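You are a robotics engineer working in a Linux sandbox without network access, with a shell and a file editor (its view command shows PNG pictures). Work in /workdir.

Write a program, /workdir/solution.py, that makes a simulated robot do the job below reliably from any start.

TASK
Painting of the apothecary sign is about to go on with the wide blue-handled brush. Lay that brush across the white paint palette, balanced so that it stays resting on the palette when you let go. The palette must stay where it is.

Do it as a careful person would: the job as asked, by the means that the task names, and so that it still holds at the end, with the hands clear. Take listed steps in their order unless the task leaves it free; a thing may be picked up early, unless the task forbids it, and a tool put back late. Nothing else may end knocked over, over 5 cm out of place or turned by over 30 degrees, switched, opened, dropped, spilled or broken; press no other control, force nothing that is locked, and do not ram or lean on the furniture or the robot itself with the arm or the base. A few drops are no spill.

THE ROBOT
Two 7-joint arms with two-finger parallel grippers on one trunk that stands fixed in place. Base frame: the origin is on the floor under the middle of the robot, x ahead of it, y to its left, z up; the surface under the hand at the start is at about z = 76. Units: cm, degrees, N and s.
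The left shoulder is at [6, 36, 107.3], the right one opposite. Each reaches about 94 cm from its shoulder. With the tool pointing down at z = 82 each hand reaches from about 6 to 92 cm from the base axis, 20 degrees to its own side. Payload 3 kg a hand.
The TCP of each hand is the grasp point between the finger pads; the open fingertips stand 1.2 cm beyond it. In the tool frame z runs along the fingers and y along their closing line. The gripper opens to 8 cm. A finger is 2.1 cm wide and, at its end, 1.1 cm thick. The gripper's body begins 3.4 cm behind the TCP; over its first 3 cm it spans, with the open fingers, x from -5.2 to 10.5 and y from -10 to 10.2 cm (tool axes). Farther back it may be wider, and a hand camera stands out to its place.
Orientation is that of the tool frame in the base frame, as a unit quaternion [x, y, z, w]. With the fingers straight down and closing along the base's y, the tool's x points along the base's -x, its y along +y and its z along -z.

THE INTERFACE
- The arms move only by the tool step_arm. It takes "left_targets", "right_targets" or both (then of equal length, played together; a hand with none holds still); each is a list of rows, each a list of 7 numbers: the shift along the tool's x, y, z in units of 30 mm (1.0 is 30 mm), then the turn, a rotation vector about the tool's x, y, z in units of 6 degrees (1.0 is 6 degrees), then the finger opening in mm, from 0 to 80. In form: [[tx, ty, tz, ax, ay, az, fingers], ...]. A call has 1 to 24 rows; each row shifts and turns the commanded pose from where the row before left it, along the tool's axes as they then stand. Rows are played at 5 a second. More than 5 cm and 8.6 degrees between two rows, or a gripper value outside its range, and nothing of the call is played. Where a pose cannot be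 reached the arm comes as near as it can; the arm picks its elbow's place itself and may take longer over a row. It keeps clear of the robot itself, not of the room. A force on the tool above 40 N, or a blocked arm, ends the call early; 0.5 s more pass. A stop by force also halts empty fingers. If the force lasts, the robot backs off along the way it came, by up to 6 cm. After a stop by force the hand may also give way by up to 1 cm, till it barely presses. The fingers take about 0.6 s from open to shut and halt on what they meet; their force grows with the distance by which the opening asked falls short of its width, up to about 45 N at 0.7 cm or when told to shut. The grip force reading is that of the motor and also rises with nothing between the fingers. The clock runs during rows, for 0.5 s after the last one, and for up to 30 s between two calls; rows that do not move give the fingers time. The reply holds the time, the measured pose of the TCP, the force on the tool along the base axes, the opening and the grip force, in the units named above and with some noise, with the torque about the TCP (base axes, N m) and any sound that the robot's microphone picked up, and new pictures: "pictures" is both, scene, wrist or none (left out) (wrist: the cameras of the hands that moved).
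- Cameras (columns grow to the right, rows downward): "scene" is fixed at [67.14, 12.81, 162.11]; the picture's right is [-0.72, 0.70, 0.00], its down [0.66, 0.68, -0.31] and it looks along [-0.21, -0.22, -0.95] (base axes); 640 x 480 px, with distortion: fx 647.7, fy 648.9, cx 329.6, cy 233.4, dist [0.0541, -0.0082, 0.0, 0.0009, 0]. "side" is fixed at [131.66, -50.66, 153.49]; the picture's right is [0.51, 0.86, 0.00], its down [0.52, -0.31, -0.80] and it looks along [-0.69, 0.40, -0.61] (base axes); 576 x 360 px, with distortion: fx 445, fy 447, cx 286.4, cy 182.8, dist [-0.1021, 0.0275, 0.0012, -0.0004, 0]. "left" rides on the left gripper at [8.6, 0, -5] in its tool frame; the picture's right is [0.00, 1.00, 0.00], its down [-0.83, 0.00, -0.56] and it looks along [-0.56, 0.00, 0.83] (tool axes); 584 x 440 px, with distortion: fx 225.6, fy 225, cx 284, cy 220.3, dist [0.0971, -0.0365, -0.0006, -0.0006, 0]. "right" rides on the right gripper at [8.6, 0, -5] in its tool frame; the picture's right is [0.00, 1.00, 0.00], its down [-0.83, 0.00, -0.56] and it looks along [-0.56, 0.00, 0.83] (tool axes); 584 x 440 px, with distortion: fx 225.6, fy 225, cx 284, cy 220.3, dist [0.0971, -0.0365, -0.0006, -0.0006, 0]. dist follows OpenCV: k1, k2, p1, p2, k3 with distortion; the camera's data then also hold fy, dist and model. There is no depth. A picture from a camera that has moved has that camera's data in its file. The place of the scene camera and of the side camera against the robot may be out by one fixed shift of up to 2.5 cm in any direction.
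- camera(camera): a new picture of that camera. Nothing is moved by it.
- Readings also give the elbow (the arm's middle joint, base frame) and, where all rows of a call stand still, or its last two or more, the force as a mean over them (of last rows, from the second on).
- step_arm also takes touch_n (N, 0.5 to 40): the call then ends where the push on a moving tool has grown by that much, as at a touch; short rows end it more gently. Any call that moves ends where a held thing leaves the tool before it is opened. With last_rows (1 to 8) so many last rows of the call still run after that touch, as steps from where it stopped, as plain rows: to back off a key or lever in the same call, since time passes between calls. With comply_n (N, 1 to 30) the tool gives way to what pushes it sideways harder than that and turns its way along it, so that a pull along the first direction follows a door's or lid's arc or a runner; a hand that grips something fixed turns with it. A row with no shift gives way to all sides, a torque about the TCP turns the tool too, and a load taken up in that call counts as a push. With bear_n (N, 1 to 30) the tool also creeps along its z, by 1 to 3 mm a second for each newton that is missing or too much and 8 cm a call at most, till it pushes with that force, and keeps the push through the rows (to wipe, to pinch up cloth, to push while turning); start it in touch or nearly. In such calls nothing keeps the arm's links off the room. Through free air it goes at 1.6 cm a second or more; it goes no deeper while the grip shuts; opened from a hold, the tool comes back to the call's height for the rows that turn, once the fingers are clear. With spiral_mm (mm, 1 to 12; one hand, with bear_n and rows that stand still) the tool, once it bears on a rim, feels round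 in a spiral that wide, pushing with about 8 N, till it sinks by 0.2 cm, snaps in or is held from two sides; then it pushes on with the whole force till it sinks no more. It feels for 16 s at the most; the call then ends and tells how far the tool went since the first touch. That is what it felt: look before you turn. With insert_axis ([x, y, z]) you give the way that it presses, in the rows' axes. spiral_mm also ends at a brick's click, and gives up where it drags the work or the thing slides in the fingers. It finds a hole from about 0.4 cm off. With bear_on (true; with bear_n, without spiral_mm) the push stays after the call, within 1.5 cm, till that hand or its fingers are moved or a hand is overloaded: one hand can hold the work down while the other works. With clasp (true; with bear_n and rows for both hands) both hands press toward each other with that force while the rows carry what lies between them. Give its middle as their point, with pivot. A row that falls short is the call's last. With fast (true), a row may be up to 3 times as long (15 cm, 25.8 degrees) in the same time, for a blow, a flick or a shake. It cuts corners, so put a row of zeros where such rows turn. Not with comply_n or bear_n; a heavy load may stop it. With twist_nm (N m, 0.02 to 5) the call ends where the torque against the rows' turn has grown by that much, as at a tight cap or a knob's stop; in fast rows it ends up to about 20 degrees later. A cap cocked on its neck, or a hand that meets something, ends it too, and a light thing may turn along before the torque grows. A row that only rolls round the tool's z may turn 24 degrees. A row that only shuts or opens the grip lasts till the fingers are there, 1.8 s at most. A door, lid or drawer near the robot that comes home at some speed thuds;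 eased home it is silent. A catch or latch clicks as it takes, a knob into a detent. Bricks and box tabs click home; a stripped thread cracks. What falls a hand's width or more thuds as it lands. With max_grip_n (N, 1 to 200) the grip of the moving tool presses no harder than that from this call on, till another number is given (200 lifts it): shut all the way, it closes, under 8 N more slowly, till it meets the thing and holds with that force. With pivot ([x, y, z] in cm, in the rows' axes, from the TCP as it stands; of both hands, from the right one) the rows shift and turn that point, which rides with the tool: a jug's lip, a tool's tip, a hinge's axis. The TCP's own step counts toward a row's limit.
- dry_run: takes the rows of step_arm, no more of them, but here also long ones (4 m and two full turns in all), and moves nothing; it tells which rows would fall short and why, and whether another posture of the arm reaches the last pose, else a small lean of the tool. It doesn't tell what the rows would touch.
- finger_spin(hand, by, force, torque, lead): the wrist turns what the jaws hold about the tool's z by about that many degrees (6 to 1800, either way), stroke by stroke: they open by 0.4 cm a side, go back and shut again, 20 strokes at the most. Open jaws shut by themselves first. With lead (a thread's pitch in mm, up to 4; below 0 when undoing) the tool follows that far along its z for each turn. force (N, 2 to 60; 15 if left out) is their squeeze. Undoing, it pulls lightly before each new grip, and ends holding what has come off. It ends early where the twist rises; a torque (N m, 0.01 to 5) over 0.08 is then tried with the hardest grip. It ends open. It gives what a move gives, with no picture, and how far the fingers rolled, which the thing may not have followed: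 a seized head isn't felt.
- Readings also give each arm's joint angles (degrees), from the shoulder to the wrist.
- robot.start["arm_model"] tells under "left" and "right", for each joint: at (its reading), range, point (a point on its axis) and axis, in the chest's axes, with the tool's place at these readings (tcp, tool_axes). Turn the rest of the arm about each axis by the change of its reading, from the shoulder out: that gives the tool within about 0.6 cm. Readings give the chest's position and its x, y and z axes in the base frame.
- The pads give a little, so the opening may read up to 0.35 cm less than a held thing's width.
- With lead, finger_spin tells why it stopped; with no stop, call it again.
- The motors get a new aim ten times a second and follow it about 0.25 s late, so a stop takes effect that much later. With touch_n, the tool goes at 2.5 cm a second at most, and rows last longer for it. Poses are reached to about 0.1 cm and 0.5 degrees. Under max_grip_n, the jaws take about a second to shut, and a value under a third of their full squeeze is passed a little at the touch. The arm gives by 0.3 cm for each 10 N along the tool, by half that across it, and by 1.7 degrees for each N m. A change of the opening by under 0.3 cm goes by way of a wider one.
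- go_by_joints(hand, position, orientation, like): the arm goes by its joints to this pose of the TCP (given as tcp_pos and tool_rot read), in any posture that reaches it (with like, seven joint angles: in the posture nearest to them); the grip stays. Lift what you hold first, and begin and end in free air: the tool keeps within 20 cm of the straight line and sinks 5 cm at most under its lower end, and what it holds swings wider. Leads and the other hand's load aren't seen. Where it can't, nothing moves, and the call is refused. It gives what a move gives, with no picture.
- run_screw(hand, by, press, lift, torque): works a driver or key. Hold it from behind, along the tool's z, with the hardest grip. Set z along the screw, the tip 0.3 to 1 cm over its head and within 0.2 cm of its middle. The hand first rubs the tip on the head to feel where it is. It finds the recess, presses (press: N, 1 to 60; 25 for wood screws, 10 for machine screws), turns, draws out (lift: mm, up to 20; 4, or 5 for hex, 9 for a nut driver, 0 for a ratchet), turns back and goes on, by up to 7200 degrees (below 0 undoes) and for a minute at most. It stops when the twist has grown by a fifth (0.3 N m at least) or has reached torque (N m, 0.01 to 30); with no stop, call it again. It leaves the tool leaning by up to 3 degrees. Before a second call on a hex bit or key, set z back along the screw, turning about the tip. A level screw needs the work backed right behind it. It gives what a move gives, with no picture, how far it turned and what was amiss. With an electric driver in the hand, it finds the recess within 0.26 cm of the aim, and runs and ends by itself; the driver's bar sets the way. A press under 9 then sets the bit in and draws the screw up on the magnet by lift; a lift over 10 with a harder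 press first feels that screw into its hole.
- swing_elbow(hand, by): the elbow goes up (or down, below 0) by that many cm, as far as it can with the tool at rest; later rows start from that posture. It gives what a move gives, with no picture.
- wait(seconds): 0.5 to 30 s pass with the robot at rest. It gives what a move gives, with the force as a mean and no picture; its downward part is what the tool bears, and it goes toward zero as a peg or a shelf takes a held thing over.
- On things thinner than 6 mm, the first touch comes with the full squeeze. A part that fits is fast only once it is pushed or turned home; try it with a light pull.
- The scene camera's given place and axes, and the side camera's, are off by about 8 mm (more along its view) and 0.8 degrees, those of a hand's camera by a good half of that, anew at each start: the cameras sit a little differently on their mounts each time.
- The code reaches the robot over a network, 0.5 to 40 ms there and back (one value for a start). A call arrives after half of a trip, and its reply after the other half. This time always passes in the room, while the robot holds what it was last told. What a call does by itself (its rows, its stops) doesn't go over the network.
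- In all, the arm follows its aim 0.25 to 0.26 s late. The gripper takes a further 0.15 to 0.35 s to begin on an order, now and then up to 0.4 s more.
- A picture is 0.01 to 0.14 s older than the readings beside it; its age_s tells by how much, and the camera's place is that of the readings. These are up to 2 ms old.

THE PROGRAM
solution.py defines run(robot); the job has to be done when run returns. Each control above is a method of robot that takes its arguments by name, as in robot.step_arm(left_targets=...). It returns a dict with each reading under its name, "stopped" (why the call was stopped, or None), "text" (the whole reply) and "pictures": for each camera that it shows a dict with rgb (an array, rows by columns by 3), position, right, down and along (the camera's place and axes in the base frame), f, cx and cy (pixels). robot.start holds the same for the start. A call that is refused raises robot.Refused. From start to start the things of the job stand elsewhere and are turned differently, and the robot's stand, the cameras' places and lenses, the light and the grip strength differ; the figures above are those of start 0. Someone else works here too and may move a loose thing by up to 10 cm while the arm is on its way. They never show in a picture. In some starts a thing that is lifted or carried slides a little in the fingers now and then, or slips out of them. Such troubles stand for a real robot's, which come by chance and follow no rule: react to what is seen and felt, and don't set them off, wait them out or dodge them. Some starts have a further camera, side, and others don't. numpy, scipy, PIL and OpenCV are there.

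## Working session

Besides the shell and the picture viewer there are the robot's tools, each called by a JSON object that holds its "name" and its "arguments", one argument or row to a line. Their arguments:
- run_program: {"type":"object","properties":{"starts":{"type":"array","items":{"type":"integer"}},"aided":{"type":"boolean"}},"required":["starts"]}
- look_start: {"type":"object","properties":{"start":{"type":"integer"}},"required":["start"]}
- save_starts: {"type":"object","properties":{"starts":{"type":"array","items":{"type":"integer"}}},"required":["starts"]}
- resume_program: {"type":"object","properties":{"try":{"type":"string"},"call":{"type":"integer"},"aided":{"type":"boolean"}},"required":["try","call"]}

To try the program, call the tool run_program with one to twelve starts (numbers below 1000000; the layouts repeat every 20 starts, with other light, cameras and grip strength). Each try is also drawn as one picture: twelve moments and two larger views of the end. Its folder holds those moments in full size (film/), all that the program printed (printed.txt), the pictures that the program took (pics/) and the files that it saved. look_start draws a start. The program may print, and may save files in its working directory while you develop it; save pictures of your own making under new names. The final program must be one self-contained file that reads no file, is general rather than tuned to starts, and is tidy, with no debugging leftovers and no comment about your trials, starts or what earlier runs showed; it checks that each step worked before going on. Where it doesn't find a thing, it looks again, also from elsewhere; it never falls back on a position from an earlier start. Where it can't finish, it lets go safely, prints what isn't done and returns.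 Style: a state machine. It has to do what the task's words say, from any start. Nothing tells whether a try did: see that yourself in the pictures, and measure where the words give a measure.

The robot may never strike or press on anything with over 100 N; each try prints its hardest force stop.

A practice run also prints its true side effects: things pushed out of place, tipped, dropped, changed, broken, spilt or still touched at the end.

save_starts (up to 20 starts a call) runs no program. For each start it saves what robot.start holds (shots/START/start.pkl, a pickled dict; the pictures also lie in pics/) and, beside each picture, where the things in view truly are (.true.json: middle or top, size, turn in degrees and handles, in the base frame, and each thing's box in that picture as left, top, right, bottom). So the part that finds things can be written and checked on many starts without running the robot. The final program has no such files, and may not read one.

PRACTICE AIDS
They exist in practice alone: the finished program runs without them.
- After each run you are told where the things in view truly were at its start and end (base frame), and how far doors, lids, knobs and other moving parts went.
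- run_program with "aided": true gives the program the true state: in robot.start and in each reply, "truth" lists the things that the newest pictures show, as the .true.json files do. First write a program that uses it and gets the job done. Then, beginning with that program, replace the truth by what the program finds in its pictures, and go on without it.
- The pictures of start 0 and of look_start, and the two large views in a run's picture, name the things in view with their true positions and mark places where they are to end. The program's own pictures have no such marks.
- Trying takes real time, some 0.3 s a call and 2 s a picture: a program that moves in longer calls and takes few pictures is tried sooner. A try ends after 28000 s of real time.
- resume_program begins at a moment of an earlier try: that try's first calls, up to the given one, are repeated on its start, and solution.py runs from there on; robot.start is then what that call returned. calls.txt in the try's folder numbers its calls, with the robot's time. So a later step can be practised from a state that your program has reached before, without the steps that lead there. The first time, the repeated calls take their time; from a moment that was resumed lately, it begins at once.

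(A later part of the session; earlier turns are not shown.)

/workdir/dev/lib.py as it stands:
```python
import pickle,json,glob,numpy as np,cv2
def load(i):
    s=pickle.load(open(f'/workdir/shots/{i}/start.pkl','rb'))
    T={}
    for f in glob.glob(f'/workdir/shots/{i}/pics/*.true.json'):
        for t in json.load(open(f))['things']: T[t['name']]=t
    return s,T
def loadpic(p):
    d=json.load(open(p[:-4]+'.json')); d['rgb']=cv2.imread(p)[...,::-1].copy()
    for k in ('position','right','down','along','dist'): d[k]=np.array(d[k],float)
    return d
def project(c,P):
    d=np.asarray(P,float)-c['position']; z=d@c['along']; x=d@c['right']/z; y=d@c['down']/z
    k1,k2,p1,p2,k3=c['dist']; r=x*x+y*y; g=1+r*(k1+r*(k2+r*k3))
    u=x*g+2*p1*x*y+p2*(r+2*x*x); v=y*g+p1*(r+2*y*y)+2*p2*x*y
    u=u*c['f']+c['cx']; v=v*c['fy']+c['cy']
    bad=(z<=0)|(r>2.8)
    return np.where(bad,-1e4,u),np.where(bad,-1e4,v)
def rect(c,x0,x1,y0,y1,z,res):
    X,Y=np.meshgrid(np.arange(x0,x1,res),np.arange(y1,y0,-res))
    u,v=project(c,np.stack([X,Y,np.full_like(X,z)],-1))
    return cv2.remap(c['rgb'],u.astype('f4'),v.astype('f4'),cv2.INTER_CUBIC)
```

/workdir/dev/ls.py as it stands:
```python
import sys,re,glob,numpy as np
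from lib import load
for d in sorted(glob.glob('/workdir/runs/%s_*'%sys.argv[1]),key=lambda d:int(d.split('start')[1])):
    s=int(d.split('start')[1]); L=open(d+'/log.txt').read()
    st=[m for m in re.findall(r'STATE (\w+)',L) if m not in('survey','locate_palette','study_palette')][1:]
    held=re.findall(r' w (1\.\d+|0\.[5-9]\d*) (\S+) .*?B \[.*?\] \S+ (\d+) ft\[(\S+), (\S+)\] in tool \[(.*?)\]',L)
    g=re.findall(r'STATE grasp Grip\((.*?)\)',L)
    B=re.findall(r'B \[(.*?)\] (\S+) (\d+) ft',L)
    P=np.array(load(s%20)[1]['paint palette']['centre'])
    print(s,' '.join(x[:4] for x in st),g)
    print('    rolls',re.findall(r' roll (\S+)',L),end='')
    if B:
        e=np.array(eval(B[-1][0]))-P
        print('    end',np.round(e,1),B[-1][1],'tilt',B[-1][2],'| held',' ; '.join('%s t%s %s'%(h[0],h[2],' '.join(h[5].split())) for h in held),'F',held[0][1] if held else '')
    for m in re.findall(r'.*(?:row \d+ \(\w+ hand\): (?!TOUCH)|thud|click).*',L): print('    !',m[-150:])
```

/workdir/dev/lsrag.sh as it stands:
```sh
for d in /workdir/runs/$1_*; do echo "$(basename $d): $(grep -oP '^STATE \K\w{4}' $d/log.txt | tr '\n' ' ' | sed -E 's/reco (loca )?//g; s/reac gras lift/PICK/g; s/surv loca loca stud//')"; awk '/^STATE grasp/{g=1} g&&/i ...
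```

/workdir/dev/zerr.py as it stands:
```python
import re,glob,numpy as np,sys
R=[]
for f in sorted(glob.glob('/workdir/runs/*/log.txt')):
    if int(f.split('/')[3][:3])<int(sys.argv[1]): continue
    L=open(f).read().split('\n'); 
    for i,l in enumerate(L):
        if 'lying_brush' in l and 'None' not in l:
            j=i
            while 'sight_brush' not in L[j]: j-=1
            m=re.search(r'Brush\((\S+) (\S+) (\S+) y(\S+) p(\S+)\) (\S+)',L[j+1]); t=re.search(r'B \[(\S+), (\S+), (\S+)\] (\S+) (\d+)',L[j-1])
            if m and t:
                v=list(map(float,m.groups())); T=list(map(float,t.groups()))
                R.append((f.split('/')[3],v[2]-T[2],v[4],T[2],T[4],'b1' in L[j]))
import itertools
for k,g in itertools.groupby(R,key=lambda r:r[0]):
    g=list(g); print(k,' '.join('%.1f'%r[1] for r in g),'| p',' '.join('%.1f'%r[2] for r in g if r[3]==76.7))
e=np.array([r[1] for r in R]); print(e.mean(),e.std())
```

{"name": "run_program", "arguments": {
  "starts": [64,66,72,74,76,78],
  "aided": true
}}

```text
start 64: the program ran to its end; ended at 176 s after 134 calls; force stops 1, the hardest at 40 N; side effects: brush wide is still touched; picture: runs/017_start64/film.png
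truly, at the start (base frame, cm): varnish brush middle [53.3, -2.0, 76.7], turned 175.0 degrees; paint palette middle [74.3, -8.8, 76.6], turned -90.0 degrees; lamp black paint tube middle [58.1, 19.6, 77.3], turned 93.0 degrees; tube cap middle [49.8, 19.2, 78.4], turned 93.0 degrees; antique gold paint tube middle [58.6, 29.0, 77.3], turned 87.0 degrees; tube cap middle [50.3, 29.5, 78.4], turned 87.0 degrees; apothecary sign middle [68.6, -36.1, 76.6], turned -90.0 degrees; tube cap middle [49.3, 36.3, 78.4], turned 92.0 degrees; copper paint tube middle [57.6, 36.7, 77.3], turned 92.0 degrees; felt sheet middle [71.0, -36.7, 76.1]; flat paint brush middle [53.8, -54.6, 76.7], turned 63.0 degrees; tube cap middle [57.7, -57.5, 78.4], turned 92.0 degrees; felt scrap middle [79.0, 3.6, 77.2]; pearl grey paint tube middle [66.0, -57.3, 77.3], turned 92.0 degrees; terry rag middle [60.7, -12.0, 76.9]; olive green paint tube middle [58.1, 45.0, 77.3], turned 90.0 degrees
truly, at the end (base frame, cm): varnish brush middle [59.6, -16.0, 83.9], turned -125.0 degrees; paint palette middle [74.3, -8.8, 76.6], turned -90.0 degrees; terry rag middle [60.7, -11.7, 76.6]; apothecary sign middle [68.6, -36.1, 76.6], turned -90.0 degrees; felt sheet middle [71.0, -36.7, 76.1]; felt scrap middle [79.0, 3.6, 77.2]; dragonfly middle [85.8, -5.0, 76.2], turned -90.0 degrees; lattice medallion middle [87.1, -20.4, 76.2], turned -90.0 degrees; tube cap middle [49.8, 45.0, 78.4], turned 90.0 degrees; tube cap middle [49.3, 36.3, 78.4], turned 92.0 degrees; letter c middle [89.2, -14.5, 76.2], turned -90.0 degrees; letter a middle [89.4, -19.6, 76.2], turned -90.0 degrees; letter y middle [88.6, -23.1, 76.2], turned -90.0 degrees; long full garland middle [89.7, -9.2, 76.2], turned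 -90.0 degrees; tube cap middle [50.3, 29.5, 78.4], turned 87.0 degrees; olive green paint tube middle [58.1, 45.0, 77.3], turned 90.0 degrees

start 66: the program ran to its end; ended at 276 s after 191 calls; force stops 0; side effects: brush tipped; brush was pushed out of place; brush wide is still touched; picture: runs/017_start66/film.png
truly, at the start (base frame, cm): varnish brush middle [48.6, -6.8, 76.7], turned 65.0 degrees; paint palette middle [74.3, -13.8, 76.6], turned -90.0 degrees; lamp black paint tube middle [58.1, 14.6, 77.3], turned 93.0 degrees; tube cap middle [49.8, 14.2, 78.4], turned 93.0 degrees; antique gold paint tube middle [58.6, 24.0, 77.3], turned 87.0 degrees; tube cap middle [50.3, 24.5, 78.4], turned 87.0 degrees; terry rag middle [60.7, -17.0, 76.9]; copper paint tube middle [57.6, 31.7, 77.3], turned 92.0 degrees; felt scrap middle [79.0, -1.4, 77.2]; tube cap middle [49.3, 31.3, 78.4], turned 92.0 degrees; detail brush middle [78.0, 31.0, 76.3], turned -86.0 degrees; apothecary sign middle [68.6, -41.1, 76.6], turned -90.0 degrees; mixing cup middle [92.0, 15.0, 79.5], turned -90.0 degrees; olive green paint tube middle [58.1, 40.0, 77.3], turned 90.0 degrees; felt sheet middle [71.0, -41.7, 76.1]; dragonfly middle [85.8, -10.0, 76.2], turned -90.0 degrees
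truly, at the end (base frame, cm): varnish brush middle [64.3, -18.7, 83.8], turned 104.0 degrees; paint palette middle [74.3, -13.8, 76.6], turned -90.0 degrees; terry rag middle [61.7, -18.9, 76.6]; apothecary sign middle [69.2, -42.0, 76.6], turned -95.0 degrees; felt sheet middle [71.1, -41.2, 76.1]; lattice medallion middle [87.1, -25.4, 76.2], turned -90.0 degrees; dragonfly middle [85.8, -10.0, 76.2], turned -90.0 degrees; felt scrap middle [79.0, -1.4, 77.2]; letter c middle [89.2, -19.5, 76.2], turned -90.0 degrees; letter a middle [89.4, -24.6, 76.2], turned -90.0 degrees; letter y middle [88.6, -28.1, 76.2], turned -90.0 degrees; long full garland middle [89.7, -14.2, 76.2], turned -90.0 degrees; letter q middle [91.4, -24.7, 76.2], turned -90.0 degrees; letter l middle [91.0, -27.9, 76.2], turned -90.0 degrees; letter e middle [91.5, -28.2, 76.7], turned -90.0 degrees; long slender garland middle [91.6, -12.5, 76.2], turned -90.0 degrees

start 72: the program ran to its end; ended at 178 s after 124 calls; force stops 0; side effects: brush wide is still touched; picture: runs/017_start72/film.png
truly, at the start (base frame, cm): varnish brush middle [55.8, 3.7, 76.7], turned 80.0 degrees; paint palette middle [79.3, -3.8, 76.6], turned -90.0 degrees; tube cap middle [54.8, 24.2, 78.4], turned 93.0 degrees; lamp black paint tube middle [63.1, 24.6, 77.3], turned 93.0 degrees; tube cap middle [55.3, 34.5, 78.4], turned 87.0 degrees; antique gold paint tube middle [63.6, 34.0, 77.3], turned 87.0 degrees; terry rag middle [65.7, -7.0, 76.9]; apothecary sign middle [73.6, -31.1, 76.6], turned -90.0 degrees; tube cap middle [54.3, 41.3, 78.4], turned 92.0 degrees; copper paint tube middle [62.6, 41.7, 77.3], turned 92.0 degrees; felt sheet middle [76.0, -31.7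, 76.1]; flat paint brush middle [58.8, -49.6, 76.7], turned 63.0 degrees; tube cap middle [54.8, 50.0, 78.4], turned 90.0 degrees; olive green paint tube middle [63.1, 50.0, 77.3], turned 90.0 degrees; detail brush middle [83.0, 41.0, 76.3], turned -86.0 degrees; felt scrap middle [84.0, 8.6, 77.2]
truly, at the end (base frame, cm): varnish brush middle [65.3, -4.8, 83.8], turned -62.0 degrees; paint palette middle [79.3, -3.8, 76.6], turned -90.0 degrees; terry rag middle [65.2, -7.0, 76.6]; felt scrap middle [84.0, 8.6, 77.2]; lamp black paint tube middle [63.1, 24.6, 77.3], turned 93.0 degrees; dragonfly middle [90.8, 0.0, 76.2], turned -90.0 degrees; tube cap middle [54.8, 24.2, 78.4], turned 93.0 degrees; tube cap middle [54.3, 41.3, 78.4], turned 92.0 degrees; tube cap middle [55.3, 34.5, 78.4], turned 87.0 degrees; tube cap middle [54.8, 50.0, 78.4], turned 90.0 degrees; apothecary sign middle [73.6, -31.1, 76.6], turned -90.0 degrees; long full garland middle [94.7, -4.2, 76.2], turned -90.0 degrees; letter c middle [94.2, -9.5, 76.2], turned -90.0 degrees; lattice medallion middle [92.1, -15.4, 76.2], turned -90.0 degrees; corner ornament middle [94.0, 6.0, 76.2], turned -90.0 degrees; felt sheet middle [76.0, -31.7, 76.1]

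start 74: the program ran to its end; ended at 247 s after 168 calls; force stops 0; side effects: brush wide is still touched; picture: runs/017_start74/film.png
truly, at the start (base frame, cm): varnish brush middle [52.4, -9.1, 76.7], turned 64.0 degrees; paint palette middle [79.3, -13.8, 76.6], turned -90.0 degrees; tube cap middle [54.8, 14.2, 78.4], turned 93.0 degrees; lamp black paint tube middle [63.1, 14.6, 77.3], turned 93.0 degrees; tube cap middle [55.3, 24.5, 78.4], turned 87.0 degrees; antique gold paint tube middle [63.6, 24.0, 77.3], turned 87.0 degrees; apothecary sign middle [73.6, -41.1, 76.6], turned -90.0 degrees; felt sheet middle [76.1, -41.7, 76.1]; tube cap middle [54.3, 31.3, 78.4], turned 92.0 degrees; copper paint tube middle [62.6, 31.7, 77.3], turned 92.0 degrees; terry rag middle [65.7, -17.0, 76.9]; flat paint brush middle [58.8, -59.6, 76.7], turned 63.0 degrees; tube cap middle [62.7, -62.5, 78.4], turned 92.0 degrees; tube cap middle [54.8, 40.0, 78.4], turned 90.0 degrees; olive green paint tube middle [63.1, 40.0, 77.3], turned 90.0 degrees; pearl grey paint tube middle [71.0, -62.3, 77.3], turned 92.0 degrees
truly, at the end (base frame, cm): varnish brush middle [67.3, -15.6, 83.8], turned 118.0 degrees; paint palette middle [79.3, -13.8, 76.6], turned -90.0 degrees; terry rag middle [65.5, -17.2, 76.6]; apothecary sign middle [73.8, -41.3, 76.6], turned -92.0 degrees; felt scrap middle [84.0, -1.3, 77.2]; dragonfly middle [90.8, -10.0, 76.2], turned -90.0 degrees; lattice medallion middle [92.1, -25.3, 76.2], turned -90.0 degrees; felt sheet middle [76.2, -41.9, 76.1]; letter c middle [94.2, -19.5, 76.2], turned -90.0 degrees; letter a middle [94.4, -24.6, 76.2], turned -90.0 degrees; long full garland middle [94.7, -14.1,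 76.2], turned -90.0 degrees; letter y middle [93.6, -28.1, 76.2], turned -90.0 degrees; letter q middle [96.4, -24.6, 76.2], turned -90.0 degrees; long slender garland middle [96.6, -12.5, 76.2], turned -90.0 degrees; tube cap middle [54.8, 40.0, 78.4], turned 90.0 degrees; letter l middle [96.0, -27.8, 76.2], turned -90.0 degrees

start 76: the program ran to its end; ended at 183 s after 135 calls; force stops 0; side effects: brush wide is still touched; picture: runs/017_start76/film.png
truly, at the start (base frame, cm): varnish brush middle [50.8, 2.5, 76.7], turned 84.0 degrees; paint palette middle [74.3, -8.8, 76.6], turned -90.0 degrees; antique gold paint tube middle [58.6, 29.0, 77.3], turned 87.0 degrees; copper paint tube middle [57.6, 36.7, 77.3], turned 92.0 degrees; tube cap middle [50.3, 29.5, 78.4], turned 87.0 degrees; lamp black paint tube middle [58.1, 19.6, 77.3], turned 93.0 degrees; tube cap middle [49.3, 36.3, 78.4], turned 92.0 degrees; tube cap middle [49.8, 19.2, 78.4], turned 93.0 degrees; olive green paint tube middle [58.1, 45.0, 77.3], turned 90.0 degrees; apothecary sign middle [68.6, -36.1, 76.6], turned -90.0 degrees; tube cap middle [49.8, 45.0, 78.4], turned 90.0 degrees; detail brush middle [78.0, 36.0, 76.3], turned -86.0 degrees; felt sheet middle [71.0, -36.7, 76.1]; flat paint brush middle [53.8, -54.6, 76.7], turned 63.0 degrees; terry rag middle [60.7, -12.0, 76.9]; tube cap middle [57.7, -57.5, 78.4], turned 92.0 degrees
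truly, at the end (base frame, cm): varnish brush middle [56.7, -5.1, 84.0], turned -39.0 degrees; paint palette middle [74.3, -8.8, 76.6], turned -90.0 degrees; terry rag middle [58.8, -10.4, 76.5]; tube cap middle [49.8, 19.2, 78.4], turned 93.0 degrees; lamp black paint tube middle [58.1, 19.6, 77.3], turned 93.0 degrees; felt scrap middle [79.0, 3.6, 77.2]; tube cap middle [49.8, 45.0, 78.4], turned 90.0 degrees; tube cap middle [49.3, 36.3, 78.4], turned 92.0 degrees; tube cap middle [50.3, 29.5, 78.4], turned 87.0 degrees; dragonfly middle [85.8, -5.0, 76.2], turned -90.0 degrees; olive green paint tube middle [58.1, 45.0, 77.3], turned 90.0 degrees; copper paint tube middle [57.6, 36.7, 77.3], turned 92.0 degrees; antique gold paint tube middle [58.6, 29.0, 77.3], turned 87.0 degrees; corner ornament middle [89.0, 1.0, 76.2], turned -90.0 degrees; long full garland middle [89.7, -9.2, 76.2], turned -90.0 degrees; apothecary sign middle [71.8, -35.3, 76.6], turned -79.0 degrees

start 78: the program ran to its end; ended at 167 s after 125 calls; force stops 0; side effects: brush wide is still touched; picture: runs/017_start78/film.png
truly, at the start (base frame, cm): varnish brush middle [56.2, 12.1, 76.7], turned -176.0 degrees; paint palette middle [74.3, -8.8, 76.6], turned -90.0 degrees; tube cap middle [49.8, 19.2, 78.4], turned 93.0 degrees; lamp black paint tube middle [58.1, 19.6, 77.3], turned 93.0 degrees; tube cap middle [50.3, 29.5, 78.4], turned 87.0 degrees; apothecary sign middle [68.6, -36.1, 76.6], turned -90.0 degrees; antique gold paint tube middle [58.6, 29.0, 77.3], turned 87.0 degrees; terry rag middle [60.7, -12.0, 76.9]; felt sheet middle [71.0, -36.7, 76.1]; tube cap middle [49.3, 36.3, 78.4], turned 92.0 degrees; copper paint tube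 middle [57.6, 36.7, 77.3], turned 92.0 degrees; flat paint brush middle [53.8, -54.6, 76.7], turned 63.0 degrees; tube cap middle [49.8, 45.0, 78.4], turned 90.0 degrees; olive green paint tube middle [58.1, 45.0, 77.3], turned 90.0 degrees; tube cap middle [57.7, -57.5, 78.4], turned 92.0 degrees; letter o middle [85.4, -37.5, 76.2], turned -90.0 degrees
truly, at the end (base frame, cm): varnish brush middle [59.5, -16.3, 83.6], turned -135.0 degrees; paint palette middle [74.3, -8.8, 76.6], turned -90.0 degrees; terry rag middle [60.8, -12.3, 76.6]; apothecary sign middle [68.6, -36.2, 76.6], turned -90.0 degrees; felt sheet middle [71.1, -36.8, 76.1]; felt scrap middle [79.0, 3.6, 77.2]; dragonfly middle [85.8, -5.0, 76.2], turned -90.0 degrees; lattice medallion middle [87.1, -20.4, 76.2], turned -90.0 degrees; tube cap middle [49.8, 45.0, 78.4], turned 90.0 degrees; tube cap middle [49.3, 36.3, 78.4], turned 92.0 degrees; letter c middle [89.2, -14.5, 76.2], turned -90.0 degrees; letter a middle [89.4, -19.6, 76.2], turned -90.0 degrees; letter y middle [88.6, -23.1, 76.2], turned -90.0 degrees; long full garland middle [89.7, -9.2, 76.2], turned -90.0 degrees; tube cap middle [50.3, 29.5, 78.4], turned 87.0 degrees; olive green paint tube middle [58.1, 45.0, 77.3], turned 90.0 degrees
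```

```bash
cd /workdir; sh dev/lsrag.sh 017; python3 dev/ls.py 017 | grep '!' | grep -v "left the tool"; cd dev; python3 zerr.py 17
```

```text
017_start64:  PICK PICK reac gras retr PICK PICK PICK PICK 
 RAG [ 0.1 0. -0.1] top 78.9  Grip(-3.00 l0) Brush(60.0 -6.8 77.2 y-132 p0.2) | w 1.25 B [60.0, -6.8, 77.4] -132.0 2 in tool [ 2.9 -0. 0.5] 
 RAG [-0.2 0.2 -0.1] top 78.2  Grip(-2.00 l0) Brush(55.3 -9.6 76.7 y-89 p0.0) | w 1.24 B [55.3, -9.5, 76.7] -89.0 1 in tool [1.9 0. 1.2] 
 RAG [0. 0. 0.] top 78.1  Grip(-1.00 l0) Brush(60.5 -17.1 77.3 y-138 p0.6) | w 1.3 B [60.5, -17.1, 77.4] -139.0 34 in tool [ 0.9 -0. 0.6] 
 RAG [0. 0. 0.] top 78.1  Grip(-2.00 l0) Brush(58.0 -7.5 77.2 y-166 p-5.7) | w 1.25 B [58.1, -7.5, 77.3] -166.0 7 in tool [ 2. -0. 0.7] 
 RAG [0. 0. 0.1] top 78.2  Grip(-2.00 l0) Brush(59.6 -16.1 77.2 y-124 p-0.5) | w 1.28 B [59.6, -16.1, 77.4] -125.0 1 in tool [2.1 0.1 0.5] 
017_start66:  PICK PICK reac gras retr PICK chan PICK set_ put_ chan PICK PICK PICK 
 RAG [0.1 0. 0. ] top 78.8  Grip(-2.00 l0) Brush(64.6 -9.2 77.1 y63 p-5.5) | w 1.28 B [64.8, -9.2, 77.2] 63.0 6 in tool [2.1 0. 0.7] 
 RAG [ 1. -2.2 0.1] top 78.5  Grip(-2.00 l0) Brush(58.3 -22.9 77.3 y82 p1.0) | w 1.32 B [58.5, -24.0, 77.4] 83.0 2 in tool [ 1.2 -0.1 0.6] 
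 RAG [0. 0. 0.] top 78.5  Grip(-2.00 l0) Brush(49.8 -10.1 76.7 y60 p0.0) | w 1.27 B [49.8, -10.0, 76.7] 60.0 0 in tool [1.9 0. 0.8] 
 RAG [0. 0. 0.] top 78.4  Grip(-1.00 l0) Brush(64.7 -20.4 77.4 y98 p-2.6) | w 1.29 B [64.7, -20.3, 77.5] 98.0 3 in tool [1.3 0.1 0.6] 
 RAG [0. 0. 0.] top 78.3  Grip(-2.00 l0) Brush(64.3 -18.8 77.3 y105 p-1.7) | w 1.27 B [64.3, -18.7, 77.4] 104.0 2 in tool [ 1.9 -0. 0.7] 
017_start72:  PICK PICK PICK PICK PICK PICK 
 RAG [0. 0. 0.] top 78.5  Grip(-3.00 l0) Brush(62.4 -9.9 77.3 y95 p-0.6) | w 1.24 B [62.3, -9.8, 77.4] 96.0 2 in tool [ 3.2 -0.1 0.6] 
 RAG [-0.5 -0.1 0.1] top 78.6  Grip(-3.00 l0) Brush(61.7 -2.8 76.9 y89 p-3.8) | w 1.23 B [61.7, -2.7, 77.0] 89.0 5 in tool [3.2 0. 0.6] 
 RAG [0. 0. 0.] top 78.6  Grip(-2.00 l0) Brush(62.7 -5.3 77.3 y31 p0.6) | w 1.3 B [62.8, -5.3, 77.3] 31.0 2 in tool [ 2. -0. 0.7] 
 RAG [0. 0.1 0. ] top 78.4  Grip(-4.00 l0) Brush(66.8 -13.3 77.5 y-22 p3.1) | w 1.24 B [66.9, -13.2, 77.5] -21.0 39 in tool [ 4. -0.1 0.7] 
 RAG [0. 0. 0.1] top 78.4  Grip(-3.00 l0) Brush(65.2 -4.7 77.3 y-62 p-0.3) | w 1.26 B [65.3, -4.8, 77.4] -62.0 1 in tool [ 3.1 -0. 0.6] 
017_start74:  PICK PICK PICK PICK PICK PICK PICK PICK PICK 
 RAG [-0.2 -0.2 -0.2] top 78.6  Grip(-2.00 l0) Brush(69.9 -10.6 77.1 y62 p-5.7) | w 1.25 B [70.2, -10.5, 77.2] 63.0 9 in tool [2.6 0. 0.6] 
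 RAG [-0.1 0. 0. ] top 78.4  Grip(-1.00 l0) Brush(62.5 -23.8 77.2 y90 p-0.4) | w 1.27 B [62.6, -23.5, 77.4] 91.0 1 in tool [1.3 0. 0.5] 
 RAG [0. 0. 0.] top 78.4  Grip(-2.00 l0) Brush(65.4 -11.0 77.1 y76 p-4.6) | w 1.29 B [65.7, -10.8, 77.4] 76.0 5 in tool [ 2.1 -0. 0.5] 
 RAG [-0.1 0. 0.1] top 78.5  Grip(-2.00 l0) Brush(67.9 -18.7 77.3 y110 p-2.5) | w 1.27 B [68.0, -18.4, 77.4] 111.0 2 in tool [ 2.3 -0. 0.7] 
 RAG [0. 0. 0.1] top 78.5  Grip(-3.00 l0) Brush(67.4 -16.0 77.2 y118 p-2.3) | w 1.26 B [67.4, -15.7, 77.4] 118.0 2 in tool [3.6 0. 0.5] 
017_start76:  PICK PICK reac gras retr PICK PICK PICK PICK 
 RAG [-0.3 0.3 -0.1] top 78.7  Grip(-4.00 l0) Brush(58.4 -1.3 76.7 y34 p0.0) | w 1.23 B [58.5, -1.3, 76.7] 35.0 1 in tool [ 4.2 -0.1 0.7] 
 RAG [-1.6 1.3 -0.2] top 77.6  Grip(-3.00 l0) Brush(67.1 -17.5 76.7 y-9 p0.0) | w 1.27 B [67.1, -17.4, 76.8] -9.0 3 in tool [3. 0. 0.6] 
 RAG [0. 0. 0.] top 77.6  Grip(-2.00 l0) Brush(67.9 -14.4 77.3 y7 p2.4) | w 1.26 B [67.9, -14.5, 77.4] 8.0 8 in tool [ 1.9 -0.1 0.7] 
 RAG [0. 0. 0.] top 77.6  Grip(-2.00 l0) Brush(60.3 -10.5 77.5 y6 p1.9) | w 1.28 B [60.3, -10.6, 77.4] 7.0 6 in tool [ 2. -0. 0.8] 
 RAG [0. 0. 0.] top 77.6  Grip(-2.00 l0) Brush(56.7 -5.1 77.3 y-39 p2.5) | w 1.27 B [56.7, -5.1, 77.3] -39.0 2 in tool [ 2. -0. 0.7] 
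017_start78:  PICK PICK PICK PICK PICK PICK 
 RAG [ 0. 0.1 -0.1] top 78.6  Grip(-2.00 l0) Brush(59.1 -7.7 77.5 y-120 p-0.2) | w 1.27 B [58.8, -7.6, 77.4] -119.0 38 in tool [2.1 0. 0.7] 
 RAG [0. 0. 0.] top 78.6  Grip(-1.00 l0) Brush(59.2 -9.2 77.5 y-95 p0.1) | w 1.28 B [59.1, -9.3, 77.4] -95.0 7 in tool [ 1. -0. 0.9] 
 RAG [0. 0.1 0. ] top 78.4  Grip(-1.00 l0) Brush(61.3 -17.4 77.6 y-149 p0.6) | w 1.25 B [61.2, -17.4, 77.5] -149.0 64 in tool [1. 0. 0.8] 
 RAG [0. 0. 0.] top 78.4  Grip(-2.00 l0) Brush(58.6 -8.5 77.0 y-177 p-6.5) | w 1.24 B [58.3, -8.2, 77.3] -177.0 7 in tool [2. 0. 0.6] 
 RAG [0. 0. 0.] top 78.4  Grip(-2.00 l0) Brush(59.6 -16.2 77.5 y-135 p-0.5) | w 1.25 B [59.5, -16.2, 77.4] -135.0 2 in tool [2.1 0. 0.8] 
    ! 1.0 68 ft[74.9, 78.7] in tool [3.  0.7 1.8] row 2 (right hand): the force on the tool passed its limit at 40 N (the readings are from after the stop) 
017_start64 -0.1 -0.2 -0.1 -0.1 -0.1 -0.2 -0.2 | p 1.0 1.6 1.1
017_start66 -0.2 -0.1 -0.2 0.0 -0.1 -0.3 -0.1 -0.1 -0.1 | p 0.3 0.4
017_start72 -0.1 -0.1 -0.1 0.0 0.0 -0.1 | p 0.3
017_start74 -0.1 -0.2 -0.2 -0.2 -0.2 -0.2 -0.3 -0.1 -0.2 | p -0.1 0.4
017_start76 -0.1 -0.1 0.0 0.0 -0.1 0.1 0.0 | p 0.3 0.7
017_start78 -0.3 0.1 0.1 0.1 -0.3 0.1 | p -0.4
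-0.1068181818181864 0.10953979615714436
```

View /workdir/runs/017_start76/film.png

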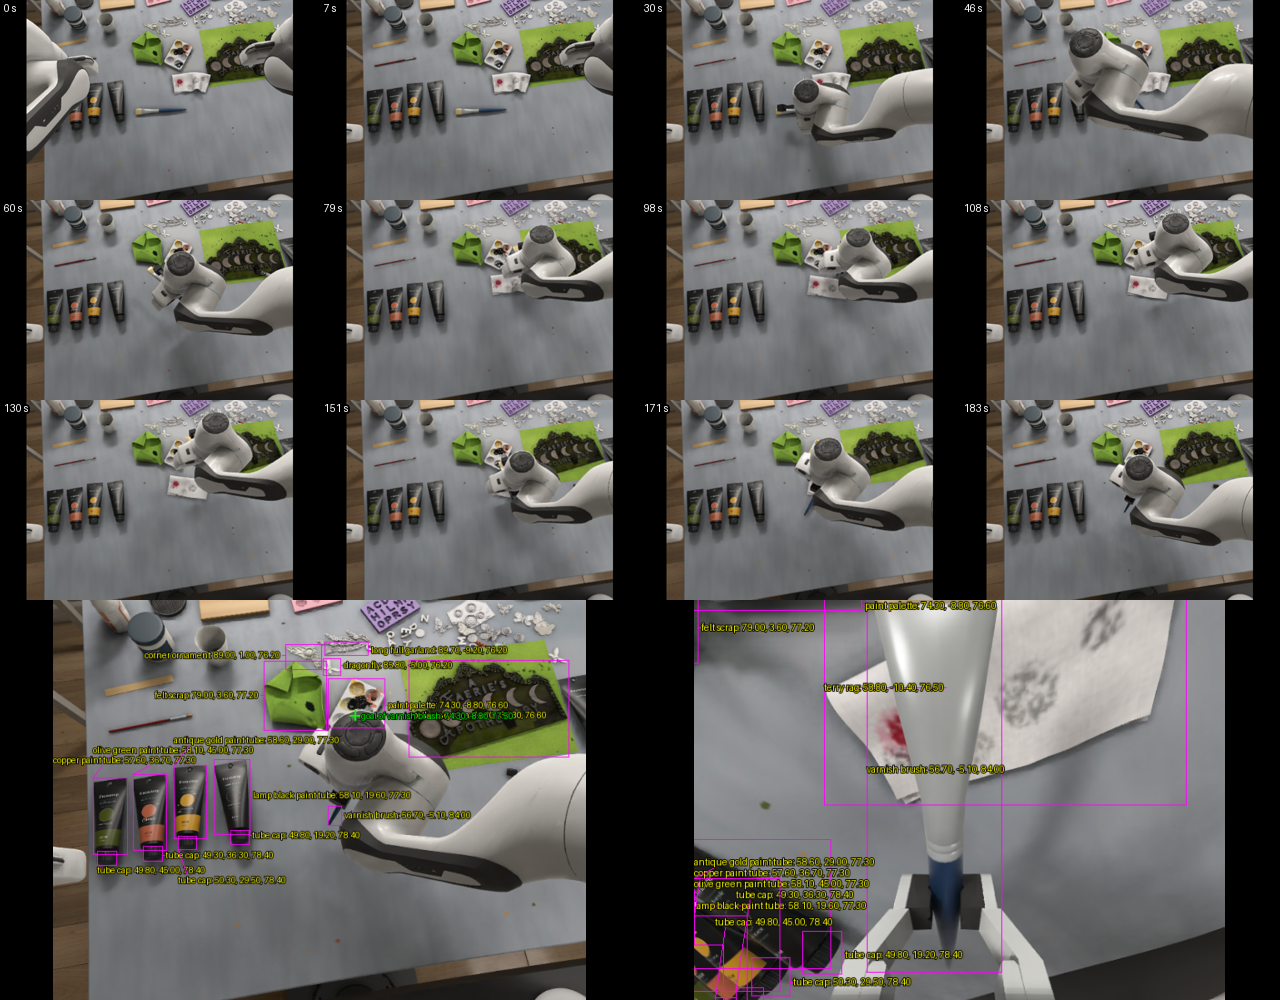

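```bash
cd /workdir; f(){ sed -E 's/q7 \S+ //; s/ft\[[^]]*\]//' | cut -c1-200; }; awk '/^  #/{t=$2+0} t>55&&t<112' runs/017_start76/log.txt | grep -E "^  #|lying|STATE (reach|retry|grasp)" | f; echo; grep -B14 -A3 "passed its limit" runs/017_start64/log.txt | grep -E "^  #|lying|track|STATE" | f; ls runs/017_start76/pics | tr '\n' ' '
```

```text
  #35 56.1 r [55.05, -3.71, 77.39] w 2.6 0.1 fz 2.2   
  #37 57.8 r [55.05, -3.71, 77.41] w 1.23 25.9 fz 0.9 | B [58.5, -1.3, 76.7] 35.0 1  in tool [ 4.2 -0.1  0.7]  
  #38 60.0 r [55.1, -3.75, 84.51] w 1.23 25.1 fz -0.5 | B [58.5, -1.4, 83.8] 35.0 1  in tool [ 4.1 -0.   0.7]  
  #41 62.0 r [62.81, -18.32, 84.56] w 1.23 24.4 fz -1.6   
  #42 63.6 r [62.8, -18.32, 84.56] w 2.95 0.1 fz 0.8   
  #43 64.9 r [62.8, -18.32, 84.56] w 2.95 0.0 fz 0.0   
  #46 66.2 r [62.8, -18.32, 84.56] w 2.95 0.0 fz 0.7   
  #47 67.3 r [62.8, -18.32, 84.56] w 2.95 0.0 fz -0.1   
  #48 69.1 r [62.83, -18.22, 95.95] w 8.01 0.1 fz -0.1 | B [67.1, -17.9, 76.9] 5.0 4  in tool [ 4.3 -0.2 19. ]  
  #50 71.4 r [70.97, -26.71, 95.83] w 8.01 0.1 fz -0.2 | B [67.1, -17.9, 76.9] 5.0 4  in tool [-3.2 -9.1 18.9]  
  #51 73.3 r [69.15, -17.68, 85.7] w 8.01 0.0 fz 0.6 | B [67.1, -17.9, 76.9] 5.0 4  in tool [-2.   0.1  8.8]  
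       lying_brush Brush(67.0 -17.9 76.9 y5 p-3.6)
  #53 75.5 r [62.92, -18.12, 81.9] w 2.62 0.0 fz 0.0   
STATE reach_down Grip(-4.00 l0) None
  #54 78.8 r [63.1, -18.16, 78.57] w 2.62 0.1 fz 0.2   
  #55 80.6 r [63.08, -18.14, 78.39] w 2.62 0.0 fz 1.8  row 6 (right hand): TOUCH 
  #56 81.7 r [63.05, -18.13, 78.59] w 2.62 0.2 fz -0.1   
  #58 83.4 r [63.14, -18.13, 78.75] w 0.15 24.9 fz 1.9 | B [67.4, -18.1, 76.8] -9.0 2  in tool [4.4 0.3 1.7]  
STATE retry Grip(-4.00 l0) None
  #59 85.0 r [63.07, -18.21, 78.71] w 2.68 0.1 fz 3.0   
  #60 86.7 r [63.18, -18.11, 84.39] w 2.68 0.1 fz -0.3   
  #61 88.5 r [62.93, -18.15, 95.85] w 7.98 0.0 fz -0.2   
  #63 90.5 r [71.42, -26.64, 95.98] w 7.98 0.0 fz -0.3 | B [67.1, -17.5, 76.8] -9.0 3  in tool [-3.5 -9.4 19.2]  
  #64 92.4 r [68.91, -17.73, 85.81] w 7.98 0.0 fz 0.0 | B [67.1, -17.5, 76.8] -9.0 3  in tool [-1.9  0.   9. ]  
       lying_brush Brush(67.1 -17.5 76.7 y-9 p0.0)
  #66 94.7 r [64.05, -16.79, 81.44] w 2.63 0.1 fz -0.3   
STATE reach_down Grip(-3.00 l0) None
  #67 98.1 r [64.18, -16.94, 77.75] w 2.63 0.0 fz -0.1   
  #68 100.0 r [64.15, -16.94, 77.44] w 2.63 0.1 fz -0.5   
  #70 101.5 r [64.15, -16.94, 77.45] w 1.27 25.2 fz -0.8 | B [67.1, -17.4, 76.8] -9.0 3  in tool [3.  0.  0.6]  
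  #71 103.7 r [64.02, -17.04, 84.42] w 1.27 24.9 fz -0.4 | B [67.0, -17.5, 83.8] -9.0 3  in tool [ 3.  -0.   0.6]  
  #74 105.4 r [64.88, -14.75, 84.43] w 1.27 25.0 fz 0.4   
  #75 106.9 r [64.88, -14.75, 84.43] w 2.98 0.1 fz 0.0   
  #76 108.3 r [64.88, -14.75, 84.43] w 2.98 0.2 fz 0.3   
  #79 109.5 r [64.88, -14.75, 84.43] w 2.98 0.0 fz -0.1   
  #80 110.7 r [64.87, -14.76, 84.56] w 2.98 0.1 fz -0.2   

  #50 69.1 r [56.05, -11.47, 85.38] w 7.97 0.0 fz 0.7 | B [56.1, -9.5, 76.7] -91.0 35  in tool [-2.  -0.1  8.7]  
       lying_brush Brush(56.1 -9.5 76.7 y-91 p0.0)
  #52 71.0 r [56.18, -6.58, 81.43] w 2.63 0.1 fz -0.1   
STATE reach_down Grip(-3.00 l0) None
  #53 74.3 r [56.23, -6.61, 78.01] w 2.63 0.2 fz -0.4   
  #54 76.2 r [56.25, -6.6, 77.7] w 2.62 0.0 fz 1.0  row 7 (right hand): TOUCH 
  #55 77.3 r [56.22, -6.57, 77.82] w 2.63 0.0 fz -0.2   
  #56 camera {'camera': 'right'} | B [56.0, -9.5, 76.7] -91.0 35 
       track_brush Brush(56.0 -9.4 76.7 y-92 p0.0)
  #57 78.5 r [56.08, -6.57, 77.95] w 2.63 0.0 fz 0.5   
STATE grasp Grip(-3.00 l0) None
  #58 79.7 r [56.17, -6.47, 78.62] w 0.01 29.2 fz 2.3 | B [55.4, -9.5, 76.8] -91.0 68  in tool [3.  0.7 1.8] row 2 (right hand): the force on the tool passed its limit at 40 N (the readings are from a
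STATE retry Grip(-3.00 l0) None
  #59 81.2 r [56.19, -6.47, 78.6] w 2.57 0.0 fz 2.6   
  #60 82.9 r [56.21, -6.51, 84.38] w 2.6 0.0 fz -0.5   
000_left.json 000_left.png 000_right.json 000_right.png 000_scene.json 000_scene.png 000_side.json 000_side.png 001_scene.json 001_scene.png 006_scene.json 006_scene.png 008_right.json 008_right.png 012_right.json 012_right.png 013_right.json 013_right.png 020_right.json 020_right.png 021_right.json 021_right.png 022_right.json 022_right.png 023_scene.json 023_scene.png 029_scene.json 029_scene.png 030_right.json 030_right.png 033_right.json 033_right.png 035_right.json 035_right.png 037_right.json 037_right.png 043_right.json 043_right.png 044_right.json 044_right.png 045_right.json 045_right.png 047_scene.json 047_scene.png 052_scene.json 052_scene.png 053_right.json 053_right.png 056_right.json 056_right.png 058_right.json 058_right.png 060_right.json 060_right.png 067_right.json 067_right.png 068_right.json 068_right.png 074_right.json 074_right.png 076_right.json 076_right.png 082_right.json 082_right.png 083_right.json 083_right.png 084_right.json 084_right.png 086_scene.json 086_scene.png 091_scene.json 091_scene.png 092_right.json 092_right.png 095_right.json 095_right.png 097_right.json 097_right.png 099_right.json 099_right.png 105_right.json 105_right.png 107_right.json 107_right.png 108_right.json 108_right.png 110_scene.json 110_scene.png 115_scene.json 115_scene.png 116_right.json 116_right.png 119_right.json 119_right.png 121_right.json 121_right.png 122_right.json 122_right.png 129_right.json 129_right.png 131_right.json 131_right.png 132_right.json 132_right.png 133_scene.json 133_scene.png 138_scene.json 138_scene.png 139_right.json 139_right.png 142_right.json 142_right.png 144_right.json 144_right.png 145_right.json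 145_right.png 151_right.json 151_right.png 153_right.json 153_right.png 155_right.json 155_right.png 156_scene.json 156_scene.png 
```

```bash
cd /workdir/runs/017_start76/pics; python3 - <<'E'
import cv2,numpy as np
fs=['047_scene','052_scene','053_right','058_right','060_right','067_right','068_right','074_right','076_right']
im=[cv2.putText(cv2.resize(cv2.imread(f+'.png'),(440,330),interpolation=cv2.INTER_AREA),f,(5,20),0,0.6,(0,0,255),2) for f in fs]
cv2.imwrite('/tmp/a.png',np.vstack([np.hstack(im[i:i+3]) for i in (0,3,6)]))
E
```

```text
(no output)
```

View /tmp/a.png

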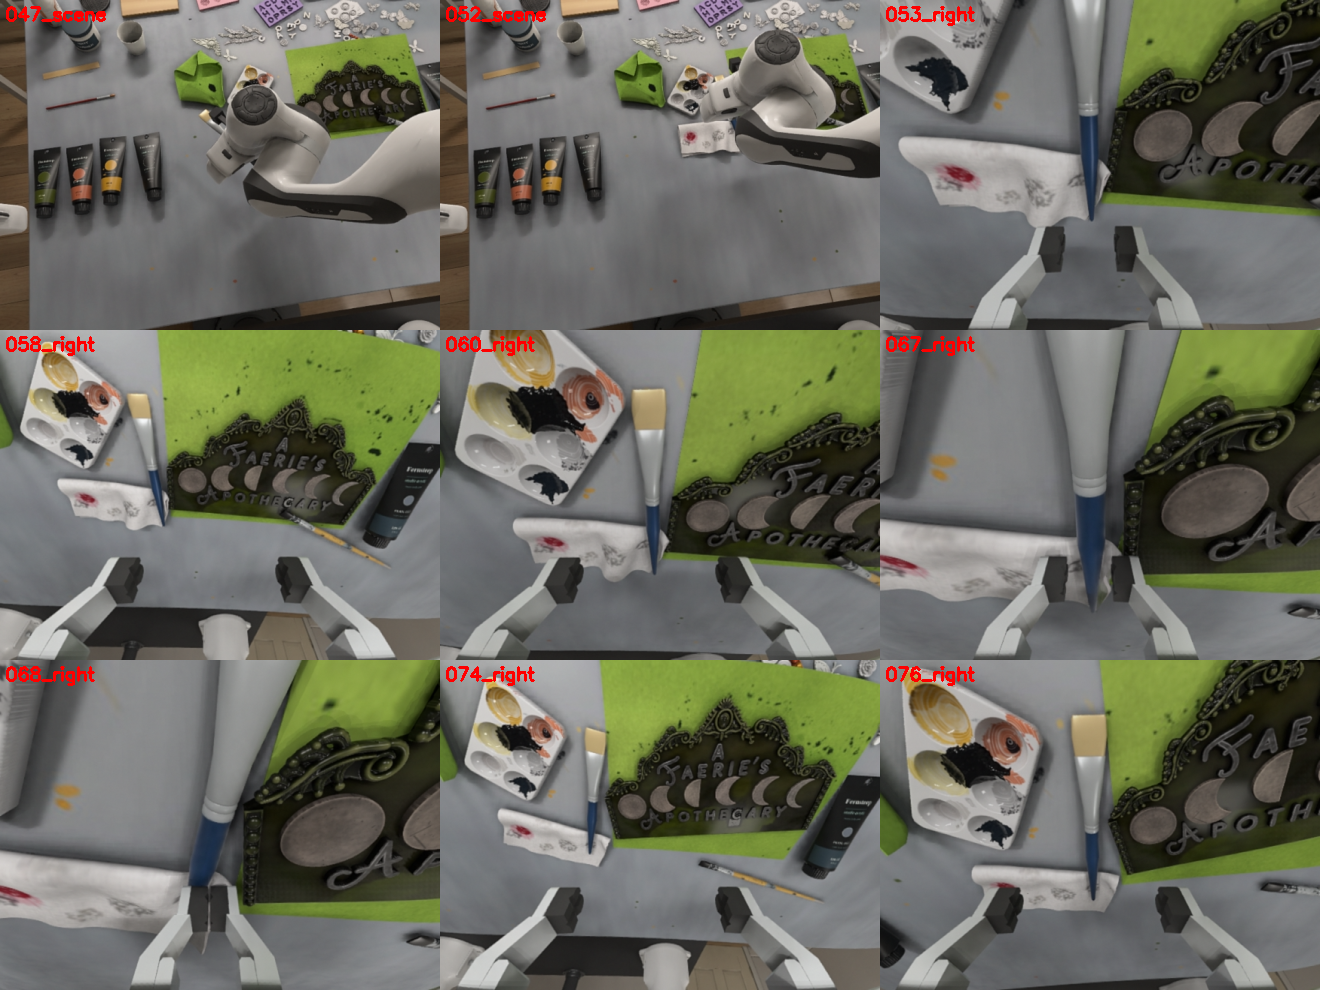

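```bash
cd /workdir; f(){ sed -E 's/q7 \S+ //; s/ft\[[^]]*\]//' | cut -c1-170; }; for l in $(grep -l "passed its limit" runs/00*/log.txt runs/01[0-6]*/log.txt); do echo $l; grep -B10 -A1 "passed its limit" $l | grep -E "^  #|STATE" | f; done; grep -h -A1 "STATE grasp" runs/01[3-7]*/log.txt | grep -oP "fz \K\S+" | sort -n | awk '{a[NR]=$1} END{print NR,a[1],a[int(NR/2)],a[int(NR*.9)],a[NR]}'
```

```text
runs/006_start26/log.txt
  #32 52.3 r [41.78, 0.09, 96.27] w 8.03 0.0 fz -0.4 | B [48.6, -6.8, 76.7] 65.0 0  in tool [-3.5  9.1 19.6]  
  #33 54.2 r [49.13, -5.11, 85.4] w 8.03 0.0 fz -0.1 | B [48.6, -6.8, 76.7] 65.0 0  in tool [-1.7  0.2  8.7]  
  #35 55.9 r [47.87, -7.53, 81.34] w 4.2 0.2 fz -0.7   
STATE grasp Grip(-1.00 l0.0) None
  #36 58.3 r [47.91, -7.53, 78.25] w 4.2 0.0 fz 0.3   
  #37 59.9 r [47.88, -7.52, 77.22] w 4.2 0.0 fz -0.2 | B [48.6, -6.8, 76.7] 65.0 0  in tool [1.  0.4 0.5] stopped in row 6 (right hand): the force on the tool passed its 
  #38 61.1 r [47.86, -7.52, 77.38] w 4.2 0.1 fz 0.3 | B [48.6, -6.8, 76.7] 65.0 0  in tool [1.  0.4 0.7]  
  #54 83.3 r [41.58, 0.24, 96.05] w 8.01 0.0 fz 0.1 | B [48.6, -6.8, 76.7] 65.0 0  in tool [-3.5  9.3 19.3]  
  #55 85.2 r [49.0, -5.17, 85.52] w 8.01 0.0 fz -0.1 | B [48.6, -6.8, 76.7] 65.0 0  in tool [-1.6  0.3  8.8]  
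  #57 86.8 r [47.99, -7.49, 81.18] w 4.2 0.0 fz 0.0   
STATE grasp Grip(-1.00 l0.0) None
  #58 88.9 r [48.05, -7.49, 78.37] w 4.2 0.1 fz -0.6   
  #59 90.8 r [48.03, -7.52, 77.19] w 4.2 0.0 fz 0.6 | B [48.6, -6.8, 76.7] 65.0 0  in tool [0.9 0.2 0.5] stopped in row 7 (right hand): the force on the tool passed its l
  #60 91.9 r [48.13, -7.46, 77.37] w 4.2 0.2 fz 0.5 | B [48.6, -6.8, 76.7] 65.0 0  in tool [0.8 0.2 0.7]  
  #76 114.3 r [41.52, 0.03, 96.07] w 8.02 0.1 fz -0.1 | B [48.6, -6.8, 76.7] 65.0 0  in tool [-3.2  9.3 19.4]  
  #77 116.2 r [49.07, -4.57, 85.36] w 8.02 0.0 fz 0.2 | B [48.6, -6.8, 76.7] 65.0 0  in tool [-2.3  0.5  8.7]  
  #79 117.9 r [47.92, -7.64, 81.43] w 4.2 0.1 fz -0.3   
STATE grasp Grip(-1.00 l0.0) None
  #80 120.2 r [48.05, -7.59, 78.22] w 4.2 0.1 fz 0.3   
  #81 121.8 r [48.05, -7.75, 77.22] w 4.2 0.1 fz 0.4 | B [48.6, -6.8, 76.7] 65.0 0  in tool [1.1 0.1 0.5] stopped in row 6 (right hand): the force on the tool passed its 
  #82 123.0 r [48.05, -7.74, 77.3] w 4.2 0.0 fz 0.3 | B [48.6, -6.8, 76.7] 65.0 0  in tool [1.1 0.1 0.6]  
runs/006_start27/log.txt
  #22 36.2 r [58.59, 17.88, 95.95] w 8.01 0.1 fz -1.2 | B [62.4, 9.0, 76.7] 42.0 0  in tool [-3.1  9.1 19.3]  
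  #23 38.1 r [63.66, 9.93, 85.44] w 8.01 0.0 fz 0.2 | B [62.4, 9.0, 76.7] 42.0 0  in tool [-1.6 -0.2  8.7]  
  #25 39.7 r [60.36, 7.01, 81.34] w 4.21 0.1 fz 0.2   
STATE grasp Grip(-3.00 l0.0) None
  #26 42.0 r [60.46, 6.98, 78.22] w 4.21 0.0 fz 1.0   
  #27 43.6 r [60.49, 7.05, 77.2] w 4.21 0.0 fz 0.3 | B [62.4, 9.0, 76.7] 42.0 0  in tool [ 2.7 -0.2  0.5] stopped in row 6 (right hand): the force on the tool passed its 
  #28 44.8 r [60.5, 7.06, 77.31] w 4.21 0.1 fz 0.4 | B [62.4, 9.0, 76.7] 42.0 0  in tool [ 2.7 -0.2  0.6]  
runs/006_start28/log.txt
  #43 66.3 r [60.23, -12.45, 96.08] w 8.01 0.0 fz -0.3 | B [55.4, -3.8, 76.7] 11.0 0  in tool [-3.1 -9.4 19.4]  
  #44 68.2 r [56.97, -4.06, 85.4] w 8.01 0.1 fz 0.0 | B [55.4, -3.8, 76.7] 11.0 0  in tool [-1.5 -0.6  8.7]  
  #46 69.8 r [54.06, -4.58, 81.42] w 4.21 0.1 fz -0.6   
STATE grasp Grip(-1.00 l0.0) None
  #47 72.1 r [53.96, -4.46, 78.25] w 4.21 0.0 fz -0.3   
  #48 73.9 r [53.87, -4.53, 77.19] w 4.21 0.1 fz 0.6 | B [55.4, -3.8, 76.7] 11.0 0  in tool [ 1.6 -0.4  0.5] stopped in row 7 (right hand): the force on the tool passed i
  #49 75.1 r [53.91, -4.53, 77.36] w 4.21 0.1 fz 0.2 | B [55.4, -3.8, 76.7] 11.0 0  in tool [ 1.6 -0.4  0.7]  
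runs/009_start43/log.txt
  #38 56.1 r [63.91, 8.4, 81.34] w 4.2 0.1 fz -0.2   
STATE reach_down Grip(-1.00 l0.0) None
  #39 59.5 r [63.88, 8.38, 77.81] w 4.2 0.1 fz -0.4   
  #40 62.2 r [63.89, 8.45, 77.2] w 4.18 0.0 fz 1.3   
  #41 camera {'camera': 'right'} | B [62.2, 8.1, 76.7] -166.0 35 
STATE grasp Grip(-1.00 l0.0) None
  #42 63.2 r [63.85, 8.48, 77.24] w 2.92 1.7 fz 0.3 | B [62.2, 8.1, 76.7] -166.0 35  in tool [1.7 0.  0.5] row 1 (right hand): the force on the tool passed its limit at 4
160 -1.4 0.1 1.8 5.9
```

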